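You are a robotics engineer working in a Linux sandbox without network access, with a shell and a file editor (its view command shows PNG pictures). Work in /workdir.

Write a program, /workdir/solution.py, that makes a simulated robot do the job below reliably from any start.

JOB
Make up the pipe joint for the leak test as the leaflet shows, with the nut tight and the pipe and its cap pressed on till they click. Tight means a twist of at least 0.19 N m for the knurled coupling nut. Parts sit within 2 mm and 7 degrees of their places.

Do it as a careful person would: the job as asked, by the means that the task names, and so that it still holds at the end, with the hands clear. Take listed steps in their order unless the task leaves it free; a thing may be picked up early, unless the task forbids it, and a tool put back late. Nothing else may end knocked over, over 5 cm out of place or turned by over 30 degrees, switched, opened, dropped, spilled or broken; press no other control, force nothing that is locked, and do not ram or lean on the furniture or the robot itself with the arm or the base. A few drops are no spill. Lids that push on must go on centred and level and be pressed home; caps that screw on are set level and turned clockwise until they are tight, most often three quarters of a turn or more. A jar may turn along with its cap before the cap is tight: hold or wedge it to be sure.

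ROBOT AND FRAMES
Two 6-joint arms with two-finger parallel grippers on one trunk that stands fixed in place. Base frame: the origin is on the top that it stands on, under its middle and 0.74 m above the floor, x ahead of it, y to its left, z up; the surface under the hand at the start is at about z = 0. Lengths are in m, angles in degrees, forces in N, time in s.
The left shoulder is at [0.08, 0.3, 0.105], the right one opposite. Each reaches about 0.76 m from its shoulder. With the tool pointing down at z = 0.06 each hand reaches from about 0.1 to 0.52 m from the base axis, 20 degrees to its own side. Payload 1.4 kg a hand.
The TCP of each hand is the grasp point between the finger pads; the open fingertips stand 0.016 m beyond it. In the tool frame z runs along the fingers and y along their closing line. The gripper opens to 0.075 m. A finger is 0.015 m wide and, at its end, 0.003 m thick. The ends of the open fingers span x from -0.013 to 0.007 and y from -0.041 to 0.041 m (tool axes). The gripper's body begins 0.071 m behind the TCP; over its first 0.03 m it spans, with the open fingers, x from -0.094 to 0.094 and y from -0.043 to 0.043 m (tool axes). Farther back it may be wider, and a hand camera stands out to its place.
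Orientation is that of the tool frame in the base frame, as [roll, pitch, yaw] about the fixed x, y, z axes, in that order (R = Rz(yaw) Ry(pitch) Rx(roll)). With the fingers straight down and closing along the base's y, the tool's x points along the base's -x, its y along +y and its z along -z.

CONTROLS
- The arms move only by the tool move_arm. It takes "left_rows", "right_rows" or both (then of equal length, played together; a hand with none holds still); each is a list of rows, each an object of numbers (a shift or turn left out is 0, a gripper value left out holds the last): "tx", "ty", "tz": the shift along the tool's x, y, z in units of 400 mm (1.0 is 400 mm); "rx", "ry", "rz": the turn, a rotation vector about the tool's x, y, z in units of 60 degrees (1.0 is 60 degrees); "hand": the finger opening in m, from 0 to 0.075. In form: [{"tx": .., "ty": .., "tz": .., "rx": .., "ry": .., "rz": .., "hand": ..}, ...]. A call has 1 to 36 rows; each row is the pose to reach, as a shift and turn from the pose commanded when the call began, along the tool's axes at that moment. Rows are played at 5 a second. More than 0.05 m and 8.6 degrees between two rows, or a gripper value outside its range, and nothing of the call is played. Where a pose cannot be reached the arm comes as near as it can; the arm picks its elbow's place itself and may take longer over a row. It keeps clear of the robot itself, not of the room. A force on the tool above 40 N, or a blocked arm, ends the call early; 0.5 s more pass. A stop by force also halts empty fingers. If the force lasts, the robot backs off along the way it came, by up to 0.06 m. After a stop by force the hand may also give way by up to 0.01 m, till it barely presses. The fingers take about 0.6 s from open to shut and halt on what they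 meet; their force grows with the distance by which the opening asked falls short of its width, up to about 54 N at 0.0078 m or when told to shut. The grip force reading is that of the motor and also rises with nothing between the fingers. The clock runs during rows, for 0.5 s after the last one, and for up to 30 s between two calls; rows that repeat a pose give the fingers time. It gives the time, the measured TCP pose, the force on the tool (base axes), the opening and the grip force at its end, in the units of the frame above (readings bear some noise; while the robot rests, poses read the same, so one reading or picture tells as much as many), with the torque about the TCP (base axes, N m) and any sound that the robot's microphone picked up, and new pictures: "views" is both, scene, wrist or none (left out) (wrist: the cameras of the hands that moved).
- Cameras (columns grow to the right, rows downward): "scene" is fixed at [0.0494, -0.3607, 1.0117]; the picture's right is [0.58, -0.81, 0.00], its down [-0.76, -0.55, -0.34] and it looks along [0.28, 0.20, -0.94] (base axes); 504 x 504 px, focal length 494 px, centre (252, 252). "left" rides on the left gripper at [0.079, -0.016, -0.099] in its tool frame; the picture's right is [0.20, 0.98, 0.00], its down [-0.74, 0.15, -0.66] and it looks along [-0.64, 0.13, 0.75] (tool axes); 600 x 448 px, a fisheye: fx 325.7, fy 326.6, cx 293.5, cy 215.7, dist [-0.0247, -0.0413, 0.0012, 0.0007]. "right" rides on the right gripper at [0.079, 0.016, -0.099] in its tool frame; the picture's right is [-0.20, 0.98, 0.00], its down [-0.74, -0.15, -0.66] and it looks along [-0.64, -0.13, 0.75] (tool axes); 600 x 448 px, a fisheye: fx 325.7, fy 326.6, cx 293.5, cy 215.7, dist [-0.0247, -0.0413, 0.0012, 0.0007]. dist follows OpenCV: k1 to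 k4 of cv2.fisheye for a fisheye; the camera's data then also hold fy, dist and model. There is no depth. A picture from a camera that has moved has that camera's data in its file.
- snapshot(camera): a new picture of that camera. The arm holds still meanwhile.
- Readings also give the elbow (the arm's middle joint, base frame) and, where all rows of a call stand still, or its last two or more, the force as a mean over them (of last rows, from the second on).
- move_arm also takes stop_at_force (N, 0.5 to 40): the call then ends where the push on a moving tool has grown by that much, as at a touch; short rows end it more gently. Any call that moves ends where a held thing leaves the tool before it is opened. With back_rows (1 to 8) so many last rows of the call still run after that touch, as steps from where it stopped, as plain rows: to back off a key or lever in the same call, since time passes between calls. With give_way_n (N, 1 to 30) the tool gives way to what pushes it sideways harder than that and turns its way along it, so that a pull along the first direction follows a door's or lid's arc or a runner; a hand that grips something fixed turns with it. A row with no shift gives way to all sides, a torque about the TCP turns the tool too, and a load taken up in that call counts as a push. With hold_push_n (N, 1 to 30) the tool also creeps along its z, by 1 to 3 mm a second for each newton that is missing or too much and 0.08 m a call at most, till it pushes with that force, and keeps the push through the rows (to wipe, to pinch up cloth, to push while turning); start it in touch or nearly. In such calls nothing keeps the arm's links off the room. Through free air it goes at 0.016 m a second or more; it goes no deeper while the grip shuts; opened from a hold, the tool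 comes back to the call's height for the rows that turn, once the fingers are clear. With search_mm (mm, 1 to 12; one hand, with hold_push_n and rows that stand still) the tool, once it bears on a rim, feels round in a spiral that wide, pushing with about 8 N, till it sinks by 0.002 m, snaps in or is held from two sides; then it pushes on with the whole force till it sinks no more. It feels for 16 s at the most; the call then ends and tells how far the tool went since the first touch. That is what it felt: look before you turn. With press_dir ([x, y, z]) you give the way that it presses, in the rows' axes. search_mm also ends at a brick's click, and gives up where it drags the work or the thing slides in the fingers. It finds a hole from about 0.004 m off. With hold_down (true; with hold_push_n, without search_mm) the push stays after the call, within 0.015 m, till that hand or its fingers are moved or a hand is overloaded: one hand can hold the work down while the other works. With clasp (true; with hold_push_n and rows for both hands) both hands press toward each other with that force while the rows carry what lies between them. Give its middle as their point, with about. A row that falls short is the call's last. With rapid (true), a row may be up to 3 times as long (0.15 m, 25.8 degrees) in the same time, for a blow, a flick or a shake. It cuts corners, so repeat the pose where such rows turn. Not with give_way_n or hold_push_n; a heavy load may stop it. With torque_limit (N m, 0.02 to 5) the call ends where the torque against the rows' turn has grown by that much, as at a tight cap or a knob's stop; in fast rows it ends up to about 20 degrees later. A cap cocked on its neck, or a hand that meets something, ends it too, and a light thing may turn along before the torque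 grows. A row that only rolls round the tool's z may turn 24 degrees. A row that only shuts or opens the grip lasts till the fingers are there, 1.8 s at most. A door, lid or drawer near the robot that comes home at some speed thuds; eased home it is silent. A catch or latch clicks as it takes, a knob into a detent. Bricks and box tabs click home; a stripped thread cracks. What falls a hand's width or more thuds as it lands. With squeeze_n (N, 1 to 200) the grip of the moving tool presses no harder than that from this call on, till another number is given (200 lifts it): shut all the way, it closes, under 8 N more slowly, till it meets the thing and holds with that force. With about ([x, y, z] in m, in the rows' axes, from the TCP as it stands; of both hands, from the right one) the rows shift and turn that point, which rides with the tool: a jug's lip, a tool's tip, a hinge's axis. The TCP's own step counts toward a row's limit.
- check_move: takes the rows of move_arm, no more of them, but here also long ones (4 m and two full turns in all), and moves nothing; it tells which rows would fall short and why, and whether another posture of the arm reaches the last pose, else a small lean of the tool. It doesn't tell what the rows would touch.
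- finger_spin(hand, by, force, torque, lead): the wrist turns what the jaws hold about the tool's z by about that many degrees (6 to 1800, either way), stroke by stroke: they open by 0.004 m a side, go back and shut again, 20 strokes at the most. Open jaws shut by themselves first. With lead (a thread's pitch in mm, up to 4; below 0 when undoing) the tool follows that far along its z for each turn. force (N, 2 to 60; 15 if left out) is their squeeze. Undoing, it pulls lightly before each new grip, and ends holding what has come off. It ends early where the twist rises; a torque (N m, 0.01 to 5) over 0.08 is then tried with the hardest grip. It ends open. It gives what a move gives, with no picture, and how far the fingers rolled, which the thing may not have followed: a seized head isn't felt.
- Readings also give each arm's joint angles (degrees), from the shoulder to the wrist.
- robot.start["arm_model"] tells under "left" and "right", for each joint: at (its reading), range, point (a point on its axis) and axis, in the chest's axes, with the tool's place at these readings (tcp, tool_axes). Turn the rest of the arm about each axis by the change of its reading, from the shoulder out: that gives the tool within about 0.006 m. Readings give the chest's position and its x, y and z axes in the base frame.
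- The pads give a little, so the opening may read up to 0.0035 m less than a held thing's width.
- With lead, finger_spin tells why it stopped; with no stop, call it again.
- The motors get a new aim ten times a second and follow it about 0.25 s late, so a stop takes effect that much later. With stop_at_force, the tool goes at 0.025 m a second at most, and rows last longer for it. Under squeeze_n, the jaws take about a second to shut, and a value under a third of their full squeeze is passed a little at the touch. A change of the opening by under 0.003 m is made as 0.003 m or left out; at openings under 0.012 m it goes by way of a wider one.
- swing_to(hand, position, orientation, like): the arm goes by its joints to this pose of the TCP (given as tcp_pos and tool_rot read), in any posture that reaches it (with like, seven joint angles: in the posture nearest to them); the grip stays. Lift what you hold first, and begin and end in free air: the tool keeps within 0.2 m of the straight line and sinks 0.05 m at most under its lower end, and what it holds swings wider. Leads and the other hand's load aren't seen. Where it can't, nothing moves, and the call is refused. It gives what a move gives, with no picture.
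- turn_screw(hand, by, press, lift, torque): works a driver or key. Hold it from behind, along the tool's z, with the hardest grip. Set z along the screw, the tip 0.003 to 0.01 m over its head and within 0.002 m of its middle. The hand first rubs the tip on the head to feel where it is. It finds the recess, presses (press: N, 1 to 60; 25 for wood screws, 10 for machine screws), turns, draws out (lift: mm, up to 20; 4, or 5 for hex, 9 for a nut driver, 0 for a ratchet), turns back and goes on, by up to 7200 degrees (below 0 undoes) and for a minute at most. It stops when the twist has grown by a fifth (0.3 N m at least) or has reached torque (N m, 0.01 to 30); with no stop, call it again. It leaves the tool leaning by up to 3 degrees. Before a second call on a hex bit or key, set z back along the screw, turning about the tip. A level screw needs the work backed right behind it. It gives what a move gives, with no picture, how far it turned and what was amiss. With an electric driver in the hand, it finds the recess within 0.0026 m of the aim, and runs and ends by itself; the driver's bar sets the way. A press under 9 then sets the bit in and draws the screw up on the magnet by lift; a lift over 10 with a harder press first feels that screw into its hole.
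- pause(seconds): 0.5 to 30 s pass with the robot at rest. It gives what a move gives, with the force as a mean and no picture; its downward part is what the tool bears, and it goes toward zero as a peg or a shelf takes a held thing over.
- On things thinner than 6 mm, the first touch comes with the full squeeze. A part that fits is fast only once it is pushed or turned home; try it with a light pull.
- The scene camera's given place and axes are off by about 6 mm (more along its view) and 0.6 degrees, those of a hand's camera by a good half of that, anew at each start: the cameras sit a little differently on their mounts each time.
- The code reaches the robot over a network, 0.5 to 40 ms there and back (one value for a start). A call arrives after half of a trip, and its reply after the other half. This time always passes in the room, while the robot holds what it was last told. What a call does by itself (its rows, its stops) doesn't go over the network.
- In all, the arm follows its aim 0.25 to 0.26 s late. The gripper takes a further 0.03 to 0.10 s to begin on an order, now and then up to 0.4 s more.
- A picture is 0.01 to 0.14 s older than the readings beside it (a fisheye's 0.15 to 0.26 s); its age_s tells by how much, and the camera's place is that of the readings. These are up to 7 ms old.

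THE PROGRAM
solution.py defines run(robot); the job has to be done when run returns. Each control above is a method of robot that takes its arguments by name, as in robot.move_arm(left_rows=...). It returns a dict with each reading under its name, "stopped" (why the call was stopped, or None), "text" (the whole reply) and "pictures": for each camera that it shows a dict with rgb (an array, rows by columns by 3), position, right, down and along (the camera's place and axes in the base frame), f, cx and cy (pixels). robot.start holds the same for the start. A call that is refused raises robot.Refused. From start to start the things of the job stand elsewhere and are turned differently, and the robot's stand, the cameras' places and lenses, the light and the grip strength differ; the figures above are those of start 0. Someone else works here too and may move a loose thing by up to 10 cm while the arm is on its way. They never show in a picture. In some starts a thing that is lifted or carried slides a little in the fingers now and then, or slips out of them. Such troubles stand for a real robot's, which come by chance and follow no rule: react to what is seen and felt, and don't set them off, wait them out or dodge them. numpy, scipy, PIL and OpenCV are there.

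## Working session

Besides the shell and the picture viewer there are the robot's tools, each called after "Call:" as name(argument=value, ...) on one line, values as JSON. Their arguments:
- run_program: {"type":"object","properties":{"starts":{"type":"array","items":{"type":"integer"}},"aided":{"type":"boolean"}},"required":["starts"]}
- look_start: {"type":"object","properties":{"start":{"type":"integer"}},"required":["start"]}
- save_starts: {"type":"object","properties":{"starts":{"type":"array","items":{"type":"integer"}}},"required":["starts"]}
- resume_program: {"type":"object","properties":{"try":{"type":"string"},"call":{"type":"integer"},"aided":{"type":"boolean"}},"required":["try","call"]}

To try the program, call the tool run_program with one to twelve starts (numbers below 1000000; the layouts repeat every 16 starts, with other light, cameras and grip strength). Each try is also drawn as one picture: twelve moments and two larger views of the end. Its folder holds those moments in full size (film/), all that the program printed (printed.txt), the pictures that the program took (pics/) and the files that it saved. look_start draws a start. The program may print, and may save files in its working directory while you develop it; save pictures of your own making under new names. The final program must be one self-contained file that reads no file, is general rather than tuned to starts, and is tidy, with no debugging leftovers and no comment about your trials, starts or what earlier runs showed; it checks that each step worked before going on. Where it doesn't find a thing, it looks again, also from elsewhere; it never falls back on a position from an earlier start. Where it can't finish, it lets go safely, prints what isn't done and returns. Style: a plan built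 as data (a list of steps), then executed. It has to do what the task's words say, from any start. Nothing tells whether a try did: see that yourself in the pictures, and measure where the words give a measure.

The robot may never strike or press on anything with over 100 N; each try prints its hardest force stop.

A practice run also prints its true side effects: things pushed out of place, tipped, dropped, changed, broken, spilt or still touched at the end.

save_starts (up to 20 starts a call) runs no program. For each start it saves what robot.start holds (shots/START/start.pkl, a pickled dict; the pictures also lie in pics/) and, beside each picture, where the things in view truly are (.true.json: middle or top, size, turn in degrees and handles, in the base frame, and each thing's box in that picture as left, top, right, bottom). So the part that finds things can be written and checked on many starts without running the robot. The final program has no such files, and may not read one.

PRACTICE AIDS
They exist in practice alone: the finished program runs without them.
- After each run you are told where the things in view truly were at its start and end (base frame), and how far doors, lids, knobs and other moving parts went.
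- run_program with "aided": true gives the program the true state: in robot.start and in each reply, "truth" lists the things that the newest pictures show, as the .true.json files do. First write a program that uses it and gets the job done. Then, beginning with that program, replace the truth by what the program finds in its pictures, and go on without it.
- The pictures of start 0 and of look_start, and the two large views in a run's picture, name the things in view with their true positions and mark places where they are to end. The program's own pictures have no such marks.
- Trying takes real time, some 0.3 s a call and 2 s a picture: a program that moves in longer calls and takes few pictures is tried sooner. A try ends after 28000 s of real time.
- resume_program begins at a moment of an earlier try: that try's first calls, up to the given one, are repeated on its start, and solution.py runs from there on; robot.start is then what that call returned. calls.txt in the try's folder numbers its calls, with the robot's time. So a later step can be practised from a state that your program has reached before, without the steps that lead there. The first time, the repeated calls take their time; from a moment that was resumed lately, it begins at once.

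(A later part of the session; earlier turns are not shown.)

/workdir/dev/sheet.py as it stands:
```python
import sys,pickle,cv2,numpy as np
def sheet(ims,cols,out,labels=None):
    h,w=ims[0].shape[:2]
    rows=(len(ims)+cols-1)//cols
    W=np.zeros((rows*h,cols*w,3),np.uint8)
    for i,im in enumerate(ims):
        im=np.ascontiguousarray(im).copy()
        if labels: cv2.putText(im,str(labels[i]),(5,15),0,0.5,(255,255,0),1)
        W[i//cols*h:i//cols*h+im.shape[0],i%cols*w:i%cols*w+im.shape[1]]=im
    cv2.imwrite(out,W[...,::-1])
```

```bash
cd /workdir; cat src/g_job.py src/h_joint.py
```

```text
# ---------------------------------------------------------------- handling the parts

class Part:
    """How a part is held: its width, and the height on it that comes to lie depth beyond the TCP; all in mm."""

    def __init__(self, board, width, height, depth):
        self.board = board
        self.width, self.height, self.depth = width * MM, height * MM, depth * MM


PARTS = {
    "pipe": Part("coupling board", 25, 100, 4),
    "nut": Part("coupling board", 54, 24, 9),
    "cap": Part("coupling board", 38.8, 22, 5),
    "seal": Part("ring board", 34, 3, 4.5),
    "grip ring": Part("ring board", 34.4, 2, 5),
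    "liner": Part("ring board", 24.4, 26, 11),
    "thrust ring": Part("ring board", 33.7, 6, 14),
}
# Where the hand goes to look: heading, distance from the arm's base, height and tilt.
LOOKOUTS = {
    "stand": [(17, 0.22, 0.2, 12), (-5, 0.22, 0.2, 12), (40, 0.24, 0.2, 12), (15, 0.3, 0.2, 20)],
    "ring board": [(51, 0.31, 0.2, 15), (58, 0.35, 0.18, 18), (43, 0.36, 0.19, 18), (68, 0.3, 0.2, 15),
                   (33, 0.3, 0.2, 15), (50, 0.44, 0.18, 28), (50, 0.22, 0.2, 12)],
    "coupling board": [(-28, 0.23, 0.2, 12), (-36, 0.26, 0.2, 15), (-18, 0.27, 0.2, 15), (-50, 0.25, 0.2, 15),
                       (-5, 0.24, 0.2, 12), (-28, 0.36, 0.2, 22)],
}
# The height of each part's foot in the finished joint.
SEATS = {"pipe": 0.040, "seal": 0.070, "thrust ring": 0.075, "grip ring": 0.087, "nut": 0.067, "liner": 0.136, "cap": 0.138}
SOCKET_TOP, PIPE_TOP, RIM_SEAT, THREAD = 0.085, 0.160, 0.1587, 0.009
TIGHT = 0.45
PECKS = np.array([(0, 0), (0, 0), (0.9, 0), (-0.9, 0), (0, 0.8), (0, -0.8), (1.8, 0), (-1.8, 0), (0.9, 0.8),
                  (-0.9, -0.8), (0.9, -0.8), (-0.9, 0.8)]) * MM
TIP = 0.018
FINGER = np.array([(x, y, z) for z, back, y in ((18, -13, 3), (8, -20, 5), (-2, -26, 7), (-12, -33, 9), (-40, -48, 25))
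                   for x in np.linspace(back, 7, 4) for y in (0, y)]) * MM
BODY = np.array([(x, y, -71) for x in np.linspace(-94, 94, 11) for y in (-43, -15, 15, 43)]) * MM


def gap(points, posts):
    """The least distance between points and upright posts."""
    across = np.linalg.norm(points[:, None, :2] - posts[:, :2], axis=-1) - posts[:, 2]
    return np.maximum(across, points[:, 2:] - posts[:, 3]).min(initial=1.0)


class Job:
    def __init__(self, robot):
        self.hand = Hand(robot)
        self.scene = Scene(self.hand)
        self.fitted, self.held, self.pinch, self.seal_pinch = [], None, None, None

    # ---- getting about

    def travel(self, goal, **options):
        """Goes to a pose, over whatever stands in the way."""
        hand, posts = self.hand, self.scene.posts()
        start = hand.tool
        hang = max(TIP, start.p[2] - self.scene.pose_of(self.held).p[2]) if self.held else TIP
        route = [start] + between(start, goal, 0.03)
        raised = []
        for pose in route:
            near = np.maximum(np.linalg.norm(pose.p[:2] - posts[:, :2], axis=1) - posts[:, 2] - 0.06, 0)
            floor = (posts[:, 3] - 1.2 * near).max(initial=0.02) + hang + 0.014
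            raised.append(pose.shifted(max(0, floor - pose.p[2]) * UP))
        hand.move(*raised, goal, views="wrist", **options)

    def lookout(self, heading, distance, height, tilt):
        base = self.hand.chain.points[0] * [1, 1, 0]
        return Pose(base + turn(heading * DEG * UP) @ [distance, 0, height], facing(heading, tilt))

    def beside(self, place, back, height, tilt, swing=0):
        heading = self.hand.heading_of(place) + swing
        return Pose(place * [1, 1, 0] + turn(heading * DEG * UP) @ [-back, 0, height], facing(heading, tilt))

    def look_from(self, goal):
        self.travel(goal)
        self.scene.look()

    # ---- finding

    def find_stand(self):
        hand, scene = self.hand, self.scene
        scene.look()
        hand.move(hand.tool.shifted(0.06 * UP), opening=WIDE)
        for lookout in LOOKOUTS["stand"]:
            self.look_from(self.lookout(*lookout))
            if scene.find("stand"):
                for view in ((0.03, 0.16, 10), (0.02, 0.15, 28), (0.02, 0.15, 15, 35)):
                    self.look_from(self.beside(scene["stand"].pose.p, *view))
                if scene.sees("stand"):
                    return
        raise Trouble("the stand was not found")

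    def locate(self, name):
        """Finds a part afresh, together with its board and the parts that are still on it."""
        scene, board = self.scene, PARTS[name].board
        names = [board] + [n for n, part in PARTS.items() if part.board == board and n not in self.fitted]
        for n in names:
            scene.drop(n)
        for count, lookout in enumerate(LOOKOUTS[board]):
            self.look_from(self.lookout(*lookout))
            for n in names:
                if n not in scene or (scene[n].support > 5 and not scene.sees(n) and scene[n].match < 0.4):
                    scene.find(n)
            if name in scene and count >= (1 if all(n in scene for n in names) else 2):
                return
        if name not in scene:
            raise Trouble(f"the {name} was not found")

    # ---- picking up

    def gripping(self, name, foot, swing, tilt, floor=-1.0):
        """The tool's pose for holding a part that stands at foot, with the fingertips clear of the floor."""
        part = PARTS[name]
        R = facing(self.hand.heading_of(foot) + swing, tilt)
        pose = Pose(foot + part.height * UP - part.depth * R[:, 2], R)
        return pose.shifted(max(0, floor + 0.002 - pose(FINGER)[:, 2].min()) * UP)

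    def room(self, name):
        return min(WIDE, PARTS[name].width + 0.014)

    def grasp_pose(self, name, swing, tilt):
        foot = self.scene[name].pose.p
        return self.gripping(name, foot, swing, tilt, BOARD_TOP if foot[2] > BOARD_TOP / 2 else 0.0)

    def choose_grip(self, name, tried):
        """The swing and tilt that keep the hand clear of other things and reach both the part and the joint."""
        hand, posts = self.hand, self.scene.posts(but=name)
        points = np.vstack([BODY] + [(FINGER + [0, opening / 2, 0]) * [1, side, 1]
                                     for opening in (self.room(name), PARTS[name].width) for side in (-1, 1)])
        mouth = self.scene["stand"].pose((SOCKET_TOP if name == "pipe" else PIPE_TOP) * UP)
        options = []
        for tilt in range(15, 46, 5):
            above = hand.reading_at(self.gripping(name, mouth + 0.012 * UP, 0, tilt), margin=4 * DEG)[2]
            for swing in range(-75, 76, 15):
                tight = max(0, 0.007 - gap(self.grasp_pose(name, swing, tilt)(points), posts))
                cost = tilt / 10 + abs(swing) / 25 + tight / MM + above / MM + 3 * sum(abs(swing - s) < 20 for s in tried)
                options.append((cost, swing, tilt))
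        best = (np.inf,)
        for cost, swing, tilt in sorted(options):
            if cost < best[0]:
                miss = hand.reading_at(self.grasp_pose(name, swing, tilt).shifted(0.02 * UP), margin=4 * DEG)[2]
                best = min(best, (cost + miss / MM, swing, tilt))
        return best[1:]

    def straddle(self, name, swing, tilt):
        """Brings the open fingers down around a part; says whether it was there."""
        hand, scene = self.hand, self.scene
        top = scene[name].shape.height - PARTS[name].height + 0.02
        self.look_from(self.grasp_pose(name, swing, tilt).shifted((top + 0.02) * UP))
        if not scene.sees(name):
            return False
        hand.ease(self.grasp_pose(name, swing, tilt).shifted(top * UP), step=0.008, opening=self.room(name), views="wrist")
        scene.look()
        if not scene.sees(name):
            return False
        for _ in range(3):
            hand.ease(self.grasp_pose(name, swing, tilt), step=0.004, views="wrist")
            scene.look()
            miss = self.grasp_pose(name, swing, tilt).minus(hand.tool)
            if np.abs(miss[:3]).max() < 0.8 * MM:
                break
        return scene.sees(name) and np.abs(miss[:3]).max() < 2.5 * MM

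    def take_along(self, name):
        """From now on the part is thought to lie midway between the fingers."""
        local = self.hand.tool.inv() @ self.scene[name].pose
        axis = unit(local.axis * [1, 0, 1])
        self.held = name
        self.pinch = Pose(local(PARTS[name].height * UP) * [1, 0, 1], np.c_[np.cross([0, 1, 0], axis), [0, 1, 0], axis])
        self.scene.put(name, self.in_hand(Pose(self.pinch.p - axis * PARTS[name].height, aligning(local.axis, axis) @ local.R)))

    def in_hand(self, local, tool=Pose()):
        """The held part as it lay at local, give or take a slide along its axis and a pivot between the pads."""
        height = PARTS[self.held].height * UP
        local = local.shifted(-self.pinch.inv()(local(height))[0] * self.pinch.R[:, 0])
        doubt = np.r_[np.array([0.12, 0.3, 1.5]) * MM, np.array([0.5, 1.5, 0.5]) * DEG]
        return Thing(self.held, tool @ local, doubt, True, tool @ Pose(local(height), self.pinch.R))

    def look_at_held(self):
        """Looks anew at how the part lies in the fingers; says whether it is still there."""
        scene, name = self.scene, self.held
        thing = scene.put(name, self.in_hand(scene[name].pose))
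        scene.look(held=True)
        if thing.match < 0.55:
            tool, others = self.hand.belief.tool_of(scene.shot), scene.stand_ins(but=name)
            trials = [self.in_hand((hinge(thing.pose(PARTS[name].height * UP), [0, pivot * DEG, 0]) @ thing.pose)
                                   .shifted(slide * MM * self.pinch.axis), tool)
                      for slide in range(-9, 7, 3) for pivot in range(-24, 25, 8)]
            for trial in trials:
                scene.view.refine(trial, (4, 3, 2), others)
            best = max(trials, key=lambda trial: trial.match * trial.support)
            if best.match > thing.match + 0.1 and best.support > thing.support:
                thing = scene.put(name, self.in_hand(tool.inv() @ best.pose))
                scene.refit((3, 2, 2), held=True)
        return thing.match > 0.4 if name == "seal" else self.hand.holds(PARTS[name].width)

    def lift_seal(self):
        """Pinches the soft seal just so far that it does not clamp the peg inside it, and draws it off."""
        hand = self.hand
        hand.grip(0.031)
        hand.command, self.seal_pinch = hand.read, hand.opening + 0.3 * MM
        for _ in range(8):
            hand.grip(0.0375, rows=2)
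            hand.grip(self.seal_pinch, rows=3)
            if 0.45 < hand.squeeze < 1.9:
                break
            self.seal_pinch += 0.2 * MM * np.sign(hand.squeeze - 1)
        self.take_along("seal")
        low = hand.command
        hand.play(between(low, low.shifted(0.022 * UP), 0.002) + [low.shifted(0.022 * UP)], views="wrist")
        if not hand.stopped and self.look_at_held() and self.steered.p[2] < 0.017:
            return True
        hand.play(between(hand.command, low, 0.004))
        return False

    def lift(self, name):
        """Shuts the fingers on a part and lifts it clear; says whether it came along."""
        if name == "seal":
            return self.lift_seal()
        self.hand.grip(0)
        self.take_along(name)
        self.hand.ease(self.hand.tool.shifted(0.026 * UP), step=0.003, shake=2, views="wrist")
        return self.look_at_held()

    def pick(self, name):
        hand, scene, tried = self.hand, self.scene, []
        for _ in range(8):
            if name not in scene:
                self.locate(name)
            swing, tilt = self.choose_grip(name, tried)
            if self.straddle(name, swing, tilt):
                scene.loosen([n for n in scene.things if n not in self.fitted + ["stand", name]], spread(2, 0.5, 0.2, 1))
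                if self.lift(name):
                    return
            tried.append(swing)
            self.held = None
            scene.drop(name)
            hand.grip(self.room(name))
            hand.shift(0.03 * UP, step=0.01)
            hand.grip(WIDE)
        raise Trouble(f"the {name} could not be picked up")

    # ---- setting on; heights are over the table, along the joint's axis

    @property
    def axis(self):
        """The foot of the joint's axis: that of the pipe, once it is in."""
        if "pipe" in self.fitted:
            return self.scene["pipe"].pose @ Pose(-SEATS["pipe"] * UP)
        return self.scene["stand"].pose

    @property
    def steered(self):
        """In the tool frame: the foot of the held part, or else the point between the fingertips."""
        return self.scene[self.held].pose if self.held else Pose([0.004, 0, TIP], facing(0, 15).T)

    def aim(self, height, offset=(0, 0)):
        """The tool's pose that puts the steered point at that height, square to the axis."""
        local, base = self.steered, self.axis
        heading = self.hand.heading_of(base.p)
        R = facing(heading, np.degrees(np.arctan2(-local.axis[0], -local.axis[2])))
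        R = aligning(R @ local.axis, base.axis) @ R
        return Pose(base(height * UP) + turn(heading * DEG * UP) @ [*offset, 0] - R @ local.p, R)

    def on_axis(self, point):
        """Where a point is against the axis: outward from the arm's base, to the left, and up."""
        base = self.axis
        height = (point - base.p) @ base.axis
        return turn(-self.hand.heading_of(base.p) * DEG * UP) @ (point - base(height * UP)) + height * UP

    @property
    def place(self):
        return self.on_axis(self.hand.tool(self.steered.p))

    def bring(self, height, offset=(0, 0), **options):
        """Eases the steered point to a place on the axis, and returns where it has got to."""
        self.hand.ease(self.aim(height, offset), steady=self.steered.p, views="wrist", **options)
        self.scene.look()
        if self.held and self.held != "seal" and not self.hand.holds(PARTS[self.held].width):
            raise Trouble(f"the {self.held} slipped out")
        return self.place

    def check_held(self):
        if not self.look_at_held():
            raise Trouble(f"the {self.held} slipped out")

    def hover(self, height, offset=(0, 0), within=0.5 * MM):
        for _ in range(4):
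            if np.linalg.norm(self.bring(height, offset)[:2] - offset) < within:
                break

    def fetch(self, name, mouth):
        """Picks a part up and carries it to above a mouth at that height."""
        self.pick(name)
        self.travel(self.aim(mouth + 0.015))
        self.check_held()

    def thread(self, mouth, force=0.0):
        """Feels the held part into a mouth at that height."""
        for count, offset in enumerate(PECKS):
            if count % 3 == 1:
                self.hand.move(self.aim(mouth + 0.012), step=0.005, views="wrist")
                self.check_held()
            self.hover(mouth + 0.003, offset)
            place = self.bring(mouth - 0.006, offset, step=0.0015, free=False)
            if place[2] > mouth - 0.003 and force:
                place = self.bring(mouth - 0.006, offset, step=0.0015, free=False, force=force)
            if place[2] < mouth - 0.003:
                return
        raise Trouble(f"the {self.held} would not go on")

    def slide(self, floor, force=0.0, most=26):
        """Pushes down to that height with as much force as it takes, up to most; returns the height reached."""
        height = self.place[2]
        while height > floor + MM and force <= most:
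            goal = max(floor, height - 0.016)
            height, before = self.bring(goal, shake=2.5, free=False, force=force)[2], height
            force = force + 4 if before - height < (before - goal) / 2 else max(0.0, min(force + 2, self.hand.force[2]))
        self.bring(height, free=False)
        return height

    def press(self):
        """Presses the held part down till it clicks; says whether it did."""
        hand = self.hand
        hand.sounds = ""
        for force in (3, 6, 10, 15, 20, 25, 30, 34):
            rest = hand.read if force == 3 else Pose(np.r_[rest.p[:2], hand.read.p[2]], rest.R)
            hand.play(between(hand.command, hand.loaded(rest, force), 0.003, 1 * DEG) + [hand.loaded(rest, force)])
            if "snap" in hand.sounds or "click" in hand.sounds:
                break
        hand.play(between(hand.command, Pose(np.r_[rest.p[:2], hand.read.p[2]], rest.R), 0.005, 2 * DEG))
        return "snap" in hand.sounds or "click" in hand.sounds

    def let_go(self):
        name, self.held = self.held, None
        self.hand.grip(min(WIDE, PARTS[name].width + 0.012))
        self.scene.drop(name)

    def tamp(self, top, floor, opening, most):
        """Pushes what lies on the axis down with the fingertips, from its top to floor; returns the height reached."""
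        self.hover(top + 0.005, within=0.8 * MM)
        self.hand.grip(opening)
        height = self.slide(floor, 8, most)
        self.hand.move(self.aim(height + 0.006), step=0.003)
        self.hand.grip(0.05)
        return height

    def view_joint(self):
        self.look_from(self.beside(self.axis.p, 0.03, 0.225 if "cap" in self.fitted else 0.2, 15))

    def rise_of(self, name):
        """Looks for a part on the axis; returns how far above its seat it is, or None."""
        scene, base = self.scene, self.scene["stand"].pose
        scene.drop(name)
        self.look_from(self.beside(base.p, 0.03, 0.225 if name == "cap" else 0.2, 15))
        others = scene.stand_ins()
        fits = [Thing(name, base @ Pose((SEATS[name] + rise) * UP), spread(0.3, 3, 0.5)) for rise in np.arange(0, 0.03, 0.003)]
        for fit in fits:
            scene.view.refine(fit, (4, 3, 2), others)
        best = max(fits, key=lambda fit: fit.match * fit.support)
        if best.match < 0.45:
            return None
        height = (best.pose.p - base.p) @ base.axis
        thing = scene.put(name, Thing(name, base @ Pose(height * UP), spread(0.3, 1.5, 0.4)))
        scene.refit((3, 2, 2))
        return (thing.pose.p - base.p) @ base.axis - SEATS[name]

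    def confirm(self, name, rise=0.0, within=2.5 * MM):
        seen = self.rise_of(name)
        if seen is None or abs(seen - rise) > within:
            raise Trouble(f"the {name} is not in its place")
        self.fitted.append(name)

    # ---- the steps

    def fit_pipe(self):
        self.fetch("pipe", SOCKET_TOP)
        self.thread(SOCKET_TOP)
        self.slide(SEATS["pipe"] + 0.002, most=4)
        if not self.press():
            raise Trouble("the pipe did not click")
        self.let_go()
        self.confirm("pipe")

    def seal_on_rim(self):
        """How far off the axis the seal lies on the pipe's rim; None if it is not there."""
        scene = self.scene
        seal = scene.put("seal", Thing("seal", self.axis @ Pose(RIM_SEAT * UP), spread(2, 0.4, 5)))
        scene.look()
        if seal.match > 0.45 and angle_between(seal.pose.axis, UP) < 10:
            return self.on_axis(seal.pose(PARTS["seal"].height * UP))[:2]

    def lay_seal(self):
        self.fetch("seal", PIPE_TOP)
        for tries_left in (2, 1, 0):
            self.hover(PIPE_TOP + 0.002)
            self.bring(RIM_SEAT - 0.3 * MM, step=0.0015, free=False)
            self.let_go()
            offset = self.seal_on_rim()
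            if offset is None:
                raise Trouble("the seal did not stay on the pipe")
            if np.linalg.norm(offset) < 2 * MM or not tries_left:
                break
            self.hand.grip(self.seal_pinch - 1.2 * MM)
            self.take_along("seal")
        self.view_joint()
        if self.seal_on_rim() is None:
            raise Trouble("the seal did not stay on the pipe")
        self.fitted.append("seal")

    def fit_thrust_ring(self):
        scene = self.scene
        offset = self.on_axis(scene["seal"].pose(PARTS["seal"].height * UP))[:2]
        self.fetch("thrust ring", PIPE_TOP + 0.005)
        scene.drop("seal")
        for force in (22, 26, 30, 32):
            self.hover(PIPE_TOP + 0.007, offset)
            self.bring(PIPE_TOP + 0.004, offset, step=0.0015, free=False)
            height = self.bring(PIPE_TOP + 0.002, offset / 2, shake=2.5, free=False, force=force)[2]
            if height < PIPE_TOP + 0.001:
                break
        if height > PIPE_TOP - 0.004:
            self.thread(PIPE_TOP - 0.001, 14)
        height = self.slide(SOCKET_TOP + 0.002, 10)
        self.let_go()
        top = SEATS["thrust ring"] + SHAPES["thrust ring"].height
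        if self.tamp(height + SHAPES["thrust ring"].height, top, 0.0275, 24) > top + 0.004:
            raise Trouble("the seal and the thrust ring did not go home")
        self.fitted.append("thrust ring")

    def fit_grip_ring(self):
        self.fetch("grip ring", PIPE_TOP)
        self.thread(PIPE_TOP)
        self.slide(SEATS["grip ring"] + 0.005, most=12)
        self.let_go()
        self.confirm("grip ring")

    def set_nut(self):
        self.fetch("nut", PIPE_TOP)
        self.thread(PIPE_TOP)
        self.scene.drop("grip ring")
        self.slide(SEATS["nut"] + THREAD, most=8)
        self.let_go()
        self.confirm("nut", THREAD)

    def upright(self, height, tilt=0):
        """The tool's pose with the TCP at that height on the axis."""
        return Pose(self.axis(height * UP), facing(self.hand.heading_of(self.axis.p), tilt))

    def tighten(self):
        hand = self.hand
        hand.move(self.upright(0.185, 12), self.upright(0.13, 5), self.upright(0.107), step=0.015, opening=WIDE, views="wrist")
        self.scene.look()
        hand.ease(self.upright(0.107))
        middle = hand.command

        def roll(angle, push=0.0):
            start = rotvec((middle.inv() @ hand.command).R)[2] / DEG
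            angles = np.linspace(start, angle, int(abs(angle - start) / 8) + 2)[1:]
            hand.play([middle @ Pose(push * UP, turn(a * DEG * UP)) for a in np.r_[angles, angle]])
            return rotvec((middle.inv() @ hand.read).R)[2] / DEG

        stiff = 0
        for _ in range(12):
            hand.grip(0.066, rows=2)
            aim = angle = roll(-80)
            hand.grip(0, rows=3)
            while aim < 75 and hand.torque[2] < TIGHT and stiff < 7:
                aim += 4 if hand.torque[2] > 0.14 or stiff else 20
                angle = roll(aim, 0.004)
                stiff += hand.torque[2] > 0.3
            if hand.torque[2] >= TIGHT or stiff >= 7:
                break
        else:
            raise Trouble("the nut did not come tight")
        roll(angle)
        hand.grip(WIDE)
        roll(0)
        hand.move(self.upright(0.13, 5), self.upright(0.185, 12), step=0.015)
        self.fitted.remove("nut")
        self.confirm("nut")

    def fit_liner(self):
        self.fetch("liner", PIPE_TOP)
        self.thread(PIPE_TOP, 14)
        height = self.slide(SEATS["liner"] + 0.008, 10)
        self.let_go()
        self.tamp(height + SHAPES["liner"].height, SEATS["liner"] + SHAPES["liner"].height + 0.5 * MM, 0.017, 26)
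        self.confirm("liner")

    def fit_cap(self):
        self.fetch("cap", PIPE_TOP + 0.003)
        self.thread(PIPE_TOP + 0.002)
        self.scene.drop("liner")
        self.slide(SEATS["cap"] + 0.002, most=4)
        if not self.press():
            raise Trouble("the cap did not click")
        self.let_go()
        self.confirm("cap")

    def retire(self):
        self.travel(self.lookout(0, 0.2, 0.22, 12))


PLAN = [
    ("find the stand", Job.find_stand),
    ("press the pipe into the socket", Job.fit_pipe),
    ("lay the seal on the pipe", Job.lay_seal),
    ("push the seal home with the thrust ring", Job.fit_thrust_ring),
    ("put the grip ring on", Job.fit_grip_ring),
    ("set the nut on", Job.set_nut),
    ("screw the nut tight", Job.tighten),
    ("push the liner in", Job.fit_liner),
    ("press the cap on", Job.fit_cap),
    ("take the hand away", Job.retire),
]


def run(robot):
    job = Job(robot)
    for number, (text, action) in enumerate(PLAN):
        try:
            action(job)
        except (Trouble, robot.Refused) as trouble:
            print(f"Stopped: {trouble}. Not done: " + "; ".join(text for text, _ in PLAN[number:]) + ".")
            return
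    print("The joint is made up.")
```

```bash
cd /workdir; cat dev/build.py dev/j.py dev/l2.py dev/ov.py dev/harness.py; ls runs/039_start1 | head -30
```

```text
import glob,sys
src=''.join(open(f).read() for f in sorted(glob.glob('/workdir/src/[a-z]_*.py')))
open('/workdir/dev/sol.py','w').write(src)
if len(sys.argv)>1 and sys.argv[1]=='final': open('/workdir/solution.py','w').write(src)
else:
    open('/workdir/solution.py','w').write(f'''import sys
sys.path.insert(0,'/workdir/dev')
def run(robot):
    import harness
    harness.main(robot,{sys.argv[1]!r},{sys.argv[2:]!r})
''')
"""Runs the plan with logging: j.go FIRST LAST [checkpoint]"""
from harness import *
import harness as H
SHORT={'pipe':'marked pipe','nut':'knurled coupling nut','cap':'push-on cap','liner':'pipe liner','seal':'rubber seal'}
def tt(name):
    t=H.REC.truth.get(SHORT.get(name,name))
    return '' if t is None else 'T(%.0f %.0f z%.0f t%d y%.0f)'%(t['centre'][0]*1e3,t['centre'][1]*1e3,t['foot_top_z'][0]*1e3,t['tilt'],t['yaw'])
JOB=None;NOW=[]
STEP={3:['seal','thrust ring'],7:['liner'],2:['seal']}
def hook():
    if hasattr(Scene,'_hooked'): return
    Scene._hooked=True
    look=Scene.look
    def look2(sc,*a,**k):
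        look(sc,*a,**k);j=JOB
        extra=''
        if j and j.held and j.held in sc:
            l=sc[j.held].pose
            extra='HELD %s loc %s tilt %.1f foot %s %s'%(j.held,l(PARTS[j.held].height*UP)*1e3,angle_between(sc.pose_of(j.held).axis,UP),j.place*1e3,tt(j.held))
        elif j and 'pipe' in j.fitted and np.linalg.norm(j.place[:2])<0.01: extra='TIPS %s'%(j.place*1e3)+' '.join(n[:4]+tt(n) for n in PARTS if n!='pipe' and n in NOW)
        say('    look',' '.join(f'{n[:6]}:{t.match:.2f}/{t.support:.0f}' for n,t in sc.things.items() if t.support>3 and t.kind!='board' and (not (j and j.held) or n in (j.held,'pipe') or j.held=='pipe' and n=='stand')),extra)
        draw(sc,'')
    Scene.look=look2
    def wrap(cls,name):
        f=getattr(cls,name)
        def g(s,*a,**k):
            r=f(s,*a,**k);say('  >',name,*[x for x in a if isinstance(x,(str,int,float))],'->',r if not isinstance(r,Pose) else '');return r
        setattr(cls,name,g)
    f0=Job.seal_on_rim
    def sor(s):
        r=f0(s);say('  > seal_on_rim',None if r is None else r*1e3,tt('seal'));return r
    Job.seal_on_rim=sor
    for n in ('find',): wrap(Scene,n)
    for n in ('choose_grip','straddle','press','pick','slide','thread','rise_of','tamp'): wrap(Job,n)
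def start(robot,cp=None):
    global JOB
    hook()
    JOB=restore(cp) if cp else Job(robot)
    return JOB
def go(robot,first='0',last='99',cp=None):
    job=start(robot,cp)
    for k,(text,fn) in enumerate(PLAN):
        if int(first)<=k<=int(last):
            say('=====',k,text)
            try: NOW[:]=STEP.get(k,[]);fn(job)
            except Trouble as e:
                print('TROUBLE',k,e);say('TROUBLE',e);return
            say('   ',*[n+tt(n) for n in job.fitted[-2:]]);checkpoint(job,str(k))
import sys,re,glob,os
# compact log: l2.py RUN [first last]
d=sorted(glob.glob('/workdir/runs/%03d_start%s'%(int(sys.argv[1].split('_')[0]),sys.argv[1].split('_')[1] if '_' in sys.argv[1] else '*')))[0]
a,b=(int(sys.argv[2]),int(sys.argv[3])) if sys.argv[2:] else (0,9999)
n=a if a==0 else 0;out=[]
for l in open(d+'/log.txt'):
    l=l.rstrip()
    m=re.match(r'#(\d+) ',l)
    if m: n=int(m.group(1))
    if not a<=n<=b: continue
    if m:
        l=re.sub(r"'views': 'wrist',? ?| t [\d.]+|; the commanded pose is now the measured one|move_arm ",'',l).replace('{}','')
        l=re.sub(r' T \[\S+, \S+, (\S+)\]',lambda m:' Tz'+m.group(1) if abs(float(m.group(1)))>0.14 and os.environ.get('TZ_') else '',l)
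        l=re.sub(r"snapshot.*",'snap',l)
        l=re.sub(r'\[(-?0\.\d+), (-?0\.\d+), (-?0\.\d+)\] F',lambda m:'z%.1f F'%(float(m.group(3))*1e3),l)
        l=re.sub(r' F \[(\S+), (\S+), (\S+)\]',lambda m:' F%.0f,%.0f,%.0f'%tuple(map(float,m.groups())),l)
        l=re.sub(r' o (\S+) (\S+)',lambda m:' o%.1f/%.0f'%(float(m.group(1))*1e3,float(m.group(2))),l)
        l=re.sub(r'hand (0\.\d+)',lambda m:'h%.1f'%(float(m.group(1))*1e3),l)
        out.append(re.sub(' +',' ',l))
    elif l.strip().startswith('look') and out and '|' not in out[-1][-3:]:
        l=re.sub(r'(\w{3})[\w ]*:(\d\.\d\d)/(\d+)',r'\1\2/\3',l.strip()[4:]).replace('0.','.').replace('HELD ','')
        l=re.sub(r'(-?\d*\.\d)\d+(?=[ \]])',r'\1',l)
        out[-1]+=' |'+re.sub(' +',' ',l)
    else: out.append(l[:200])
print('\n'.join(out))
import sys,glob,cv2,os
from sheet import sheet
d=sorted(glob.glob('/workdir/runs/%03d_start%s'%(int(sys.argv[1].split('_')[0]),sys.argv[1].split('_')[1] if '_' in sys.argv[1] else '*')))[0]
a=sys.argv[2:];crop=False;raw=False
if a and a[0]=='c': crop=True;a=a[1:]
fs=[f'{d}/ov_{int(n):03d}.jpg' for n in a] or sorted(glob.glob(d+'/ov_*.jpg'))[-6:]
ims=[cv2.imread(f)[...,::-1] for f in fs]
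if crop: sheet([i[100:500,250:650] for i in ims],4,'/workdir/pics/o.png',[os.path.basename(f) for f in fs])
else: sheet([cv2.resize(i,None,fx=.85,fy=.85,interpolation=cv2.INTER_AREA) for i in ims],2,'/workdir/pics/o.png')
import sys,os,pickle,time,traceback,importlib,re
import numpy as np, cv2
import sol
from sol import *
np.set_printoptions(precision=2,suppress=True,linewidth=200)
LOG=None
def say(*a):
    print(*a,file=LOG,flush=True)
U=np.array([1e3,1e3,1e3,1/DEG,1/DEG,1/DEG])
class Rec:
    def __init__(s,robot,n=0):
        s.robot=robot;s.start=robot.start;s.Refused=robot.Refused;s.n=n;s.truth={};s.log=[];s.keep(robot.start)
    def keep(s,r):
        for t in r.get('truth',[]) or []: s.truth[t['name']]=t
    def __getattr__(s,name):
        f=getattr(s.robot,name)
        def call(**kw):
            s.n+=1;r=f(**kw);s.keep(r)
            rr=dict(r);rr['pictures']={k:{**v,'rgb':cv2.imencode('.png',np.asarray(v['rgb']))[1]} for k,v in r.get('pictures',{}).items()}
            s.log.append((s.n,name,kw,rr))
            o={k:v for k,v in kw.items() if not k.endswith('rows')};rows=kw.get('right_rows')
            extra=' | '.join(l for l in r.get('text','').split('\n') if l and not re.match(r'(t:|left_|right_|chest|pict|Pict|truth|right joints allow)',l))
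            say(f'#{s.n}',name,len(rows) if rows else '',o,('hand %.4f'%rows[-1]['hand']) if rows and 'hand' in rows[-1] else '','t',r.get('t'),r.get('right_tcp_pos'),'F',r.get('right_ft_force'),'T',r.get('right_ft_torque'),'o',r.get('right_opening'),r.get('right_gripper_force'),extra[:400])
            return r
        return call
REC=None
def truth(name):
    for k,t in REC.truth.items():
        if k.endswith(name) or (name=='liner' and 'liner' in k): return '%s c=%s tilt=%s z=%s size=%s'%(name,np.array(t['centre'])*1e3,t.get('tilt'),np.array(t.get('foot_top_z',0))*1e3,np.array(t['size'])*1e3)
def draw(scene,tag):
    v=scene.view;k=1.5
    im=cv2.resize((255*(v.rgb/255.)**.7).astype(np.uint8),None,fx=k,fy=k,interpolation=cv2.INTER_CUBIC)
    P=scene.belief.in_view(scene.shot,v,scene.things.values())
    for t,p in P.items():
        v.blind=v.rim if t.held else v.rim|v.hand
        e,uv,n=v.outline(p,P.values())
        if len(e)<2: continue
        s,w=v.find_edges(e,uv,n,2)
        for u,ss,ww in zip(uv,s,w):
            cv2.circle(im,tuple(np.round(((u+.5)*k-.5)*16).astype(int)),8,(0,255,0) if ww>0.2 and abs(ss)<1 else (255,0,255),-1,cv2.LINE_AA,4)
    cv2.putText(im,f'{REC.n} {tag}',(5,20),0,.6,(255,255,0),2)
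    cv2.imwrite(f'ov_{REC.n:03d}.jpg',im[:520,:,::-1],[cv2.IMWRITE_JPEG_QUALITY,90])
def report(scene,tag=''):
    say('   look',tag,'slack',scene.shot.slack*U,' '.join(f'{n}:{t.match:.2f}/{t.support:.0f}' for n,t in scene.things.items() if t.support>0))
    draw(scene,tag)
def checkpoint(state,tag):
    h=state.hand;r=h.robot;h.robot=None;v=state.scene.view;state.scene.view=None
    pickle.dump((state,REC.n,REC.truth),open(f'cp_{tag}.pkl','wb'));h.robot=r;state.scene.view=v
    say('== checkpoint',tag,'call',REC.n)
def restore(path):
    state,REC.n,REC.truth=pickle.load(open('/workdir/runs/'+path,'rb'));state.hand.robot=REC
    if not hasattr(state.hand,'lag'): state.hand.lag=np.zeros(6)
    if not hasattr(state.hand,'command'): state.hand.command=state.hand.read
    if not hasattr(state,'seal_pinch'): state.seal_pinch=None
    return state
def main(robot,script,args):
    global LOG,REC
    LOG=open('log.txt','w');REC=Rec(robot)
    try:
        name,_,fn=script.partition('.')
        getattr(importlib.import_module(name),fn or 'run')(REC,*args)
    except Exception:
        say(traceback.format_exc());print(traceback.format_exc()[-600:])
    pickle.dump((robot.start,REC.log),open('log.pkl','wb'))

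class Replay:
    """Gives back the replies of a recorded run."""
    class Refused(Exception): pass
    def __init__(s,run):
        s.start,s.calls=pickle.load(open(f'/workdir/runs/{run}/log.pkl','rb'));s.i=0
    def __getattr__(s,name):
        def call(**kw):
            r=dict(s.calls[s.i][3]);s.i+=1
            r['pictures']={k:{**v,'rgb':cv2.imdecode(v['rgb'],1)} for k,v in r['pictures'].items()}
            return r
        return call
calls.txt
cp_0.pkl
cp_1.pkl
cp_2.pkl
cp_3.pkl
film
film.png
log.pkl
log.txt
ov_000.jpg
ov_002.jpg
ov_003.jpg
ov_004.jpg
ov_005.jpg
ov_006.jpg
ov_007.jpg
ov_008.jpg
ov_009.jpg
ov_010.jpg
ov_011.jpg
ov_013.jpg
ov_014.jpg
ov_015.jpg
ov_016.jpg
ov_017.jpg
ov_018.jpg
ov_019.jpg
ov_020.jpg
ov_021.jpg
ov_029.jpg
```

```bash
cd /workdir; python dev/l2.py 39_6 | tail -120 | cut -c1-260
```

```text
#166 4 z106.9 F-1,-2,1 o52.8/53
#167 4 z106.9 F-2,-0,1 o52.8/53
#168 4 z106.4 F1,0,4 o52.8/53
#169 4 z105.8 F-1,3,1 o52.8/53
#170 4 z105.1 F4,3,2 o52.8/53
#171 4 z104.3 F-2,0,-0 o52.8/53
#172 2 h66.0 z104.1 F-0,0,0 o66.0/0
#173 22 z106.2 F2,1,2 o66.0/0
#174 3 h0.0 z105.9 F2,1,0 o52.8/54
#175 4 z106.2 F1,-2,2 o52.8/53
#176 4 z106.5 F1,-2,2 o52.8/52
#177 4 z106.6 F-2,-1,2 o52.8/53
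#178 4 z106.7 F-2,0,1 o52.8/53
#179 4 z106.3 F-1,0,1 o52.8/52
#180 4 z105.6 F1,-0,2 o52.8/53
#181 4 z105.0 F1,0,2 o52.8/53
#182 4 z104.1 F-0,1,2 o52.8/53
#183 2 h66.0 z104.0 F-0,1,0 o65.8/0
#184 22 z106.6 F2,1,1 o65.8/0
#185 3 h0.0 z106.1 F1,-1,-0 o52.8/53
#186 4 z106.6 F3,-0,4 o52.8/53
#187 4 z106.9 F1,-2,4 o52.8/53
#188 4 z107.1 F-2,-1,1 o52.8/53
#189 4 z107.2 F-3,-1,0 o52.8/54
#190 4 z106.8 F-0,0,2 o52.8/54
#191 4 z106.2 F0,0,3 o52.8/53
#192 2 z106.1 F1,0,2 o52.8/52
#193 2 z105.9 F-1,0,1 o52.8/53
#194 2 z105.8 F0,0,2 o52.8/53
#195 2 z105.5 F6,2,5 o52.8/53
#196 2 z105.8 F-4,0,0 o52.8/53
#197 4 h75.0 z105.9 F-1,0,-0 o74.8/0
#198 8 z107.8 F0,-1,1 o74.8/0
#199 7 z179.0 F-2,-2,-3 o74.8/0
#200 5 z195.1 F1,0,0 o74.8/0 | sta.31/46 pip.55/66 cap.90/70 lin.97/36
  > rise_of nut -> 0.0005639215230786448
    grip ringT(317 -200 z87 t0 y-114) nutT(317 -200 z67 t0 y10)
== checkpoint 6 call 200
===== 7 push the liner in
  > choose_grip liner -> (-15, 20)
#201 16 z90.2 F5,6,2 o74.8/0 | lin.24/20
  > straddle liner -15 20 -> False
#202 4 h38.4 z84.0 F0,0,0 o38.7/0
#203 4 z112.6 F1,2,2 o38.7/0
#204 4 h75.0 z112.7 F1,1,0 o74.8/0
#205 11 z185.7 F-2,-2,-5 o74.8/0 | nut.12/8
  > find ring board -> False
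  > find liner -> True
#206 6 z176.7 F-1,-2,-1 o74.8/0 | sta.90/16
  > find ring board -> True
  > choose_grip liner -> (15, 35)
#207 12 z110.4 F1,2,2 o74.8/0 |
  > straddle liner 15 35 -> False
#208 4 h38.4 z105.3 F-0,-0,0 o38.7/0
#209 5 z137.9 F1,1,-0 o38.7/0
#210 4 h75.0 z132.7 F1,2,0 o74.8/0
#211 12 z191.3 F-1,-2,-2 o74.8/0 | nut.18/11
  > find ring board -> False
  > find liner -> True
#212 5 z177.2 F1,0,1 o74.8/0 | sta.82/12
  > find ring board -> True
  > choose_grip liner -> (45, 35)
#213 11 z89.8 F3,5,1 o74.8/0 |
  > straddle liner 45 35 -> False
#214 4 h38.4 z112.4 F1,2,1 o38.7/0
#215 6 z133.2 F1,-0,-0 o38.7/0
#216 4 h75.0 z143.2 F1,0,0 o74.8/0
#217 12 z191.7 F-2,-1,-3 o74.8/0 | sta.68/11 pip.74/37 nut1.00/78
  > find ring board -> True
  > find liner -> True
#218 6 z179.4 F0,-2,-0 o74.8/0 | sta.85/14 lin1.00/42
  > choose_grip liner -> (-45, 20)
#219 12 z75.1 F2,4,0 o74.8/0 |
  > straddle liner -45 20 -> False
#220 4 h38.4 z86.2 F1,1,0 o38.7/0
#221 4 z114.6 F2,3,-0 o38.7/0
#222 4 h75.0 z113.6 F2,1,0 o74.8/0
#223 11 z192.3 F-2,-2,-3 o74.8/0 | nut.12/8
  > find ring board -> True
  > find liner -> True
#224 6 z178.2 F0,-2,-2 o74.8/0 | sta.87/14
  > choose_grip liner -> (15, 30)
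#225 11 z109.1 F3,4,2 o74.8/0 |
  > straddle liner 15 30 -> False
#226 4 h38.4 z105.0 F2,2,2 o38.7/0
#227 5 z129.9 F2,2,-0 o38.7/0
#228 4 h75.0 z128.8 F1,1,-0 o74.8/0
#229 12 z189.0 F-1,-2,-3 o74.8/0 | nut.07/5
  > find ring board -> False
  > find liner -> True
#230 6 z178.6 F0,-2,-1 o74.8/0 | sta.96/16
  > find ring board -> True
  > choose_grip liner -> (-15, 30)
#231 11 z89.1 F2,3,0 o74.8/0 |
  > straddle liner -15 30 -> False
#232 4 h38.4 z112.2 F0,1,2 o38.7/0
#233 5 z126.5 F3,2,1 o38.7/0
#234 4 h75.0 z127.0 F-1,-1,-1 o74.8/0
#235 12 z188.4 F-1,-2,-3 o74.8/0 | nut.08/5
  > find ring board -> True
  > find liner -> True
#236 6 z178.2 F1,-0,-0 o74.8/0 | sta.87/16 lin.09/4
  > choose_grip liner -> (45, 30)
#237 11 z84.4 F2,2,-0 o74.8/0 | lin.05/4
  > straddle liner 45 30 -> False
#238 4 h38.4 z103.4 F-0,0,1 o38.7/0
#239 5 z114.5 F2,2,-1 o38.7/0
#240 4 h75.0 z128.7 F0,-0,-0 o74.8/0
#241 12 z190.7 F-1,-2,-3 o74.8/0 | sta.28/4 nut.06/4
  > find ring board -> False
  > find liner -> True
#242 6 z179.2 F-1,-2,-0 o74.8/0 | sta.91/16
  > find ring board -> True
  > choose_grip liner -> (-45, 40)
#243 13 z105.9 F2,3,2 o74.8/0 |
  > straddle liner -45 40 -> False
#244 4 h38.4 z105.1 F-1,-1,-1 o38.7/0
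#245 5 z140.6 F-1,-2,0 o38.7/0
#246 4 h75.0 z135.6 F-0,-0,1 o74.8/0
TROUBLE the liner could not be picked up
```

```bash
cd /workdir/dev; python ov.py 39_6 200 201 205 206 207 218; python l2.py 39_6 100 125 | cut -c1-220; cat ../runs/039_start6/printed.txt | head
```

```text
#100 9 z36.2 F-0,0,-0 o67.8/0 | nut.94/192 cap.95/82
  > straddle nut 0 15 -> True
#101 4 h0.0 z36.2 F0,0,0 o52.1/52
#102 17 z61.0 F1,-1,-0 o52.1/53 | nut.88/198 nut loc [-.2 .1 8.6] tilt .2 foot [-101.2 -266.8 34.0] T(318 -486 z33 t0 y-45)
  > pick nut -> None
#103 16 z200.8 F-1,-1,-2 o52.1/53 | pip.84/37 nut.93/209 nut loc [-.1 .1 8.6] tilt .1 foot [ -.6 -3.6 173.4] T(319 -203 z172 t0 y10)
#104 13 z190.2 F1,0,-0 o52.1/54 | pip.80/28 nut.93/209 nut loc [-.1 .1 8.6] tilt .2 foot [ -1.0 -.3 162.9] T(317 -200 z162 t0 y10)
#105 9 z190.6 F-0,0,0 o52.1/53 | pip.78/29 nut.93/209 nut loc [-.1 .1 8.6] tilt .3 foot [ -.1 -.2 163.4] T(318 -200 z162 t0 y10)
#106 15 z181.3 F-0,0,-1 o52.1/52 | pip.72/21 nut.93/209 nut loc [-.1 .1 8.6] tilt .2 foot [ -1.0 .2 154.2] T(317 -200 z153 t0 y10)
  > thread 0.16 -> None
#107 14 z166.0 F-0,0,-1 o52.1/53 | pip.24/10 nut.93/209 nut loc [-.1 .1 8.6] tilt .3 foot [ -.8 .0 138.7] T(318 -200 z137 t0 y10)
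#108 14 z150.2 F0,-0,-0 o52.1/53 | pip.47/31 nut.93/209 nut loc [-.1 .1 8.6] tilt .4 foot [ -.6 -.1 123.1] T(318 -200 z121 t0 y10)
#109 14 z134.9 F-1,0,-1 o52.1/53 | pip.64/53 nut.93/209 nut loc [-.1 .1 8.6] tilt .5 foot [ -1.2 -.5 107.3] T(318 -201 z106 t0 y10)
#110 14 z119.3 F-2,0,-0 o52.1/53 | pip.74/71 nut.93/209 nut loc [-.1 .1 8.6] tilt .4 foot [-1.2 .4 91.7] T(318 -200 z91 t0 y10)
#111 14 z104.0 F-1,1,0 o52.1/53 | pip.79/40 nut.93/209 nut loc [-.1 .1 8.6] tilt .1 foot [-1.4 -.1 76.5] T(317 -200 z76 t0 y11)
#112 9 z104.1 F-1,-0,-1 o52.1/53 | pip.77/38 nut.93/209 nut loc [-.1 .1 8.6] tilt .1 foot [-1.4 -.1 76.6] T(317 -200 z76 t0 y10)
  > slide 0.076 -> 0.07655078250764087
#113 4 h66.0 z104.4 F-1,0,-0 o66.2/0
#114 9 z192.8 F1,1,-0 o66.2/0 | sta.32/49 pip.55/66 cap.91/71 lin1.00/37
  > rise_of nut -> 0.00981791916321699
    grip ringT(317 -200 z87 t0 y-113) nutT(317 -200 z76 t0 y11)
== checkpoint 5 call 114
===== 6 screw the nut tight
#115 10 h75.0 z108.4 F0,0,1 o75.0/0 | sta.81/47 pip.80/77 cap.92/72 lin.88/36 nut.87/146 TIPS [-3.2 -.4 91.6]
#116 9 z106.5 F1,-0,0 o75.0/0
#117 2 h66.0 z106.5 F1,0,-0 o66.0/0
#118 12 z107.4 F2,1,1 o66.0/0
#119 3 h0.0 z107.1 F1,-1,0 o53.0/53
#120 4 z107.5 F2,-1,3 o53.0/52
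#121 4 z108.0 F-0,-1,1 o53.0/53
#122 4 z108.1 F0,-2,3 o53.0/53
#123 4 z108.1 F-1,-2,1 o53.0/54
#124 4 z107.7 F-0,-1,3 o53.0/53
#125 4 z106.9 F-1,2,2 o53.0/53
TROUBLE 7 the liner could not be picked up
```

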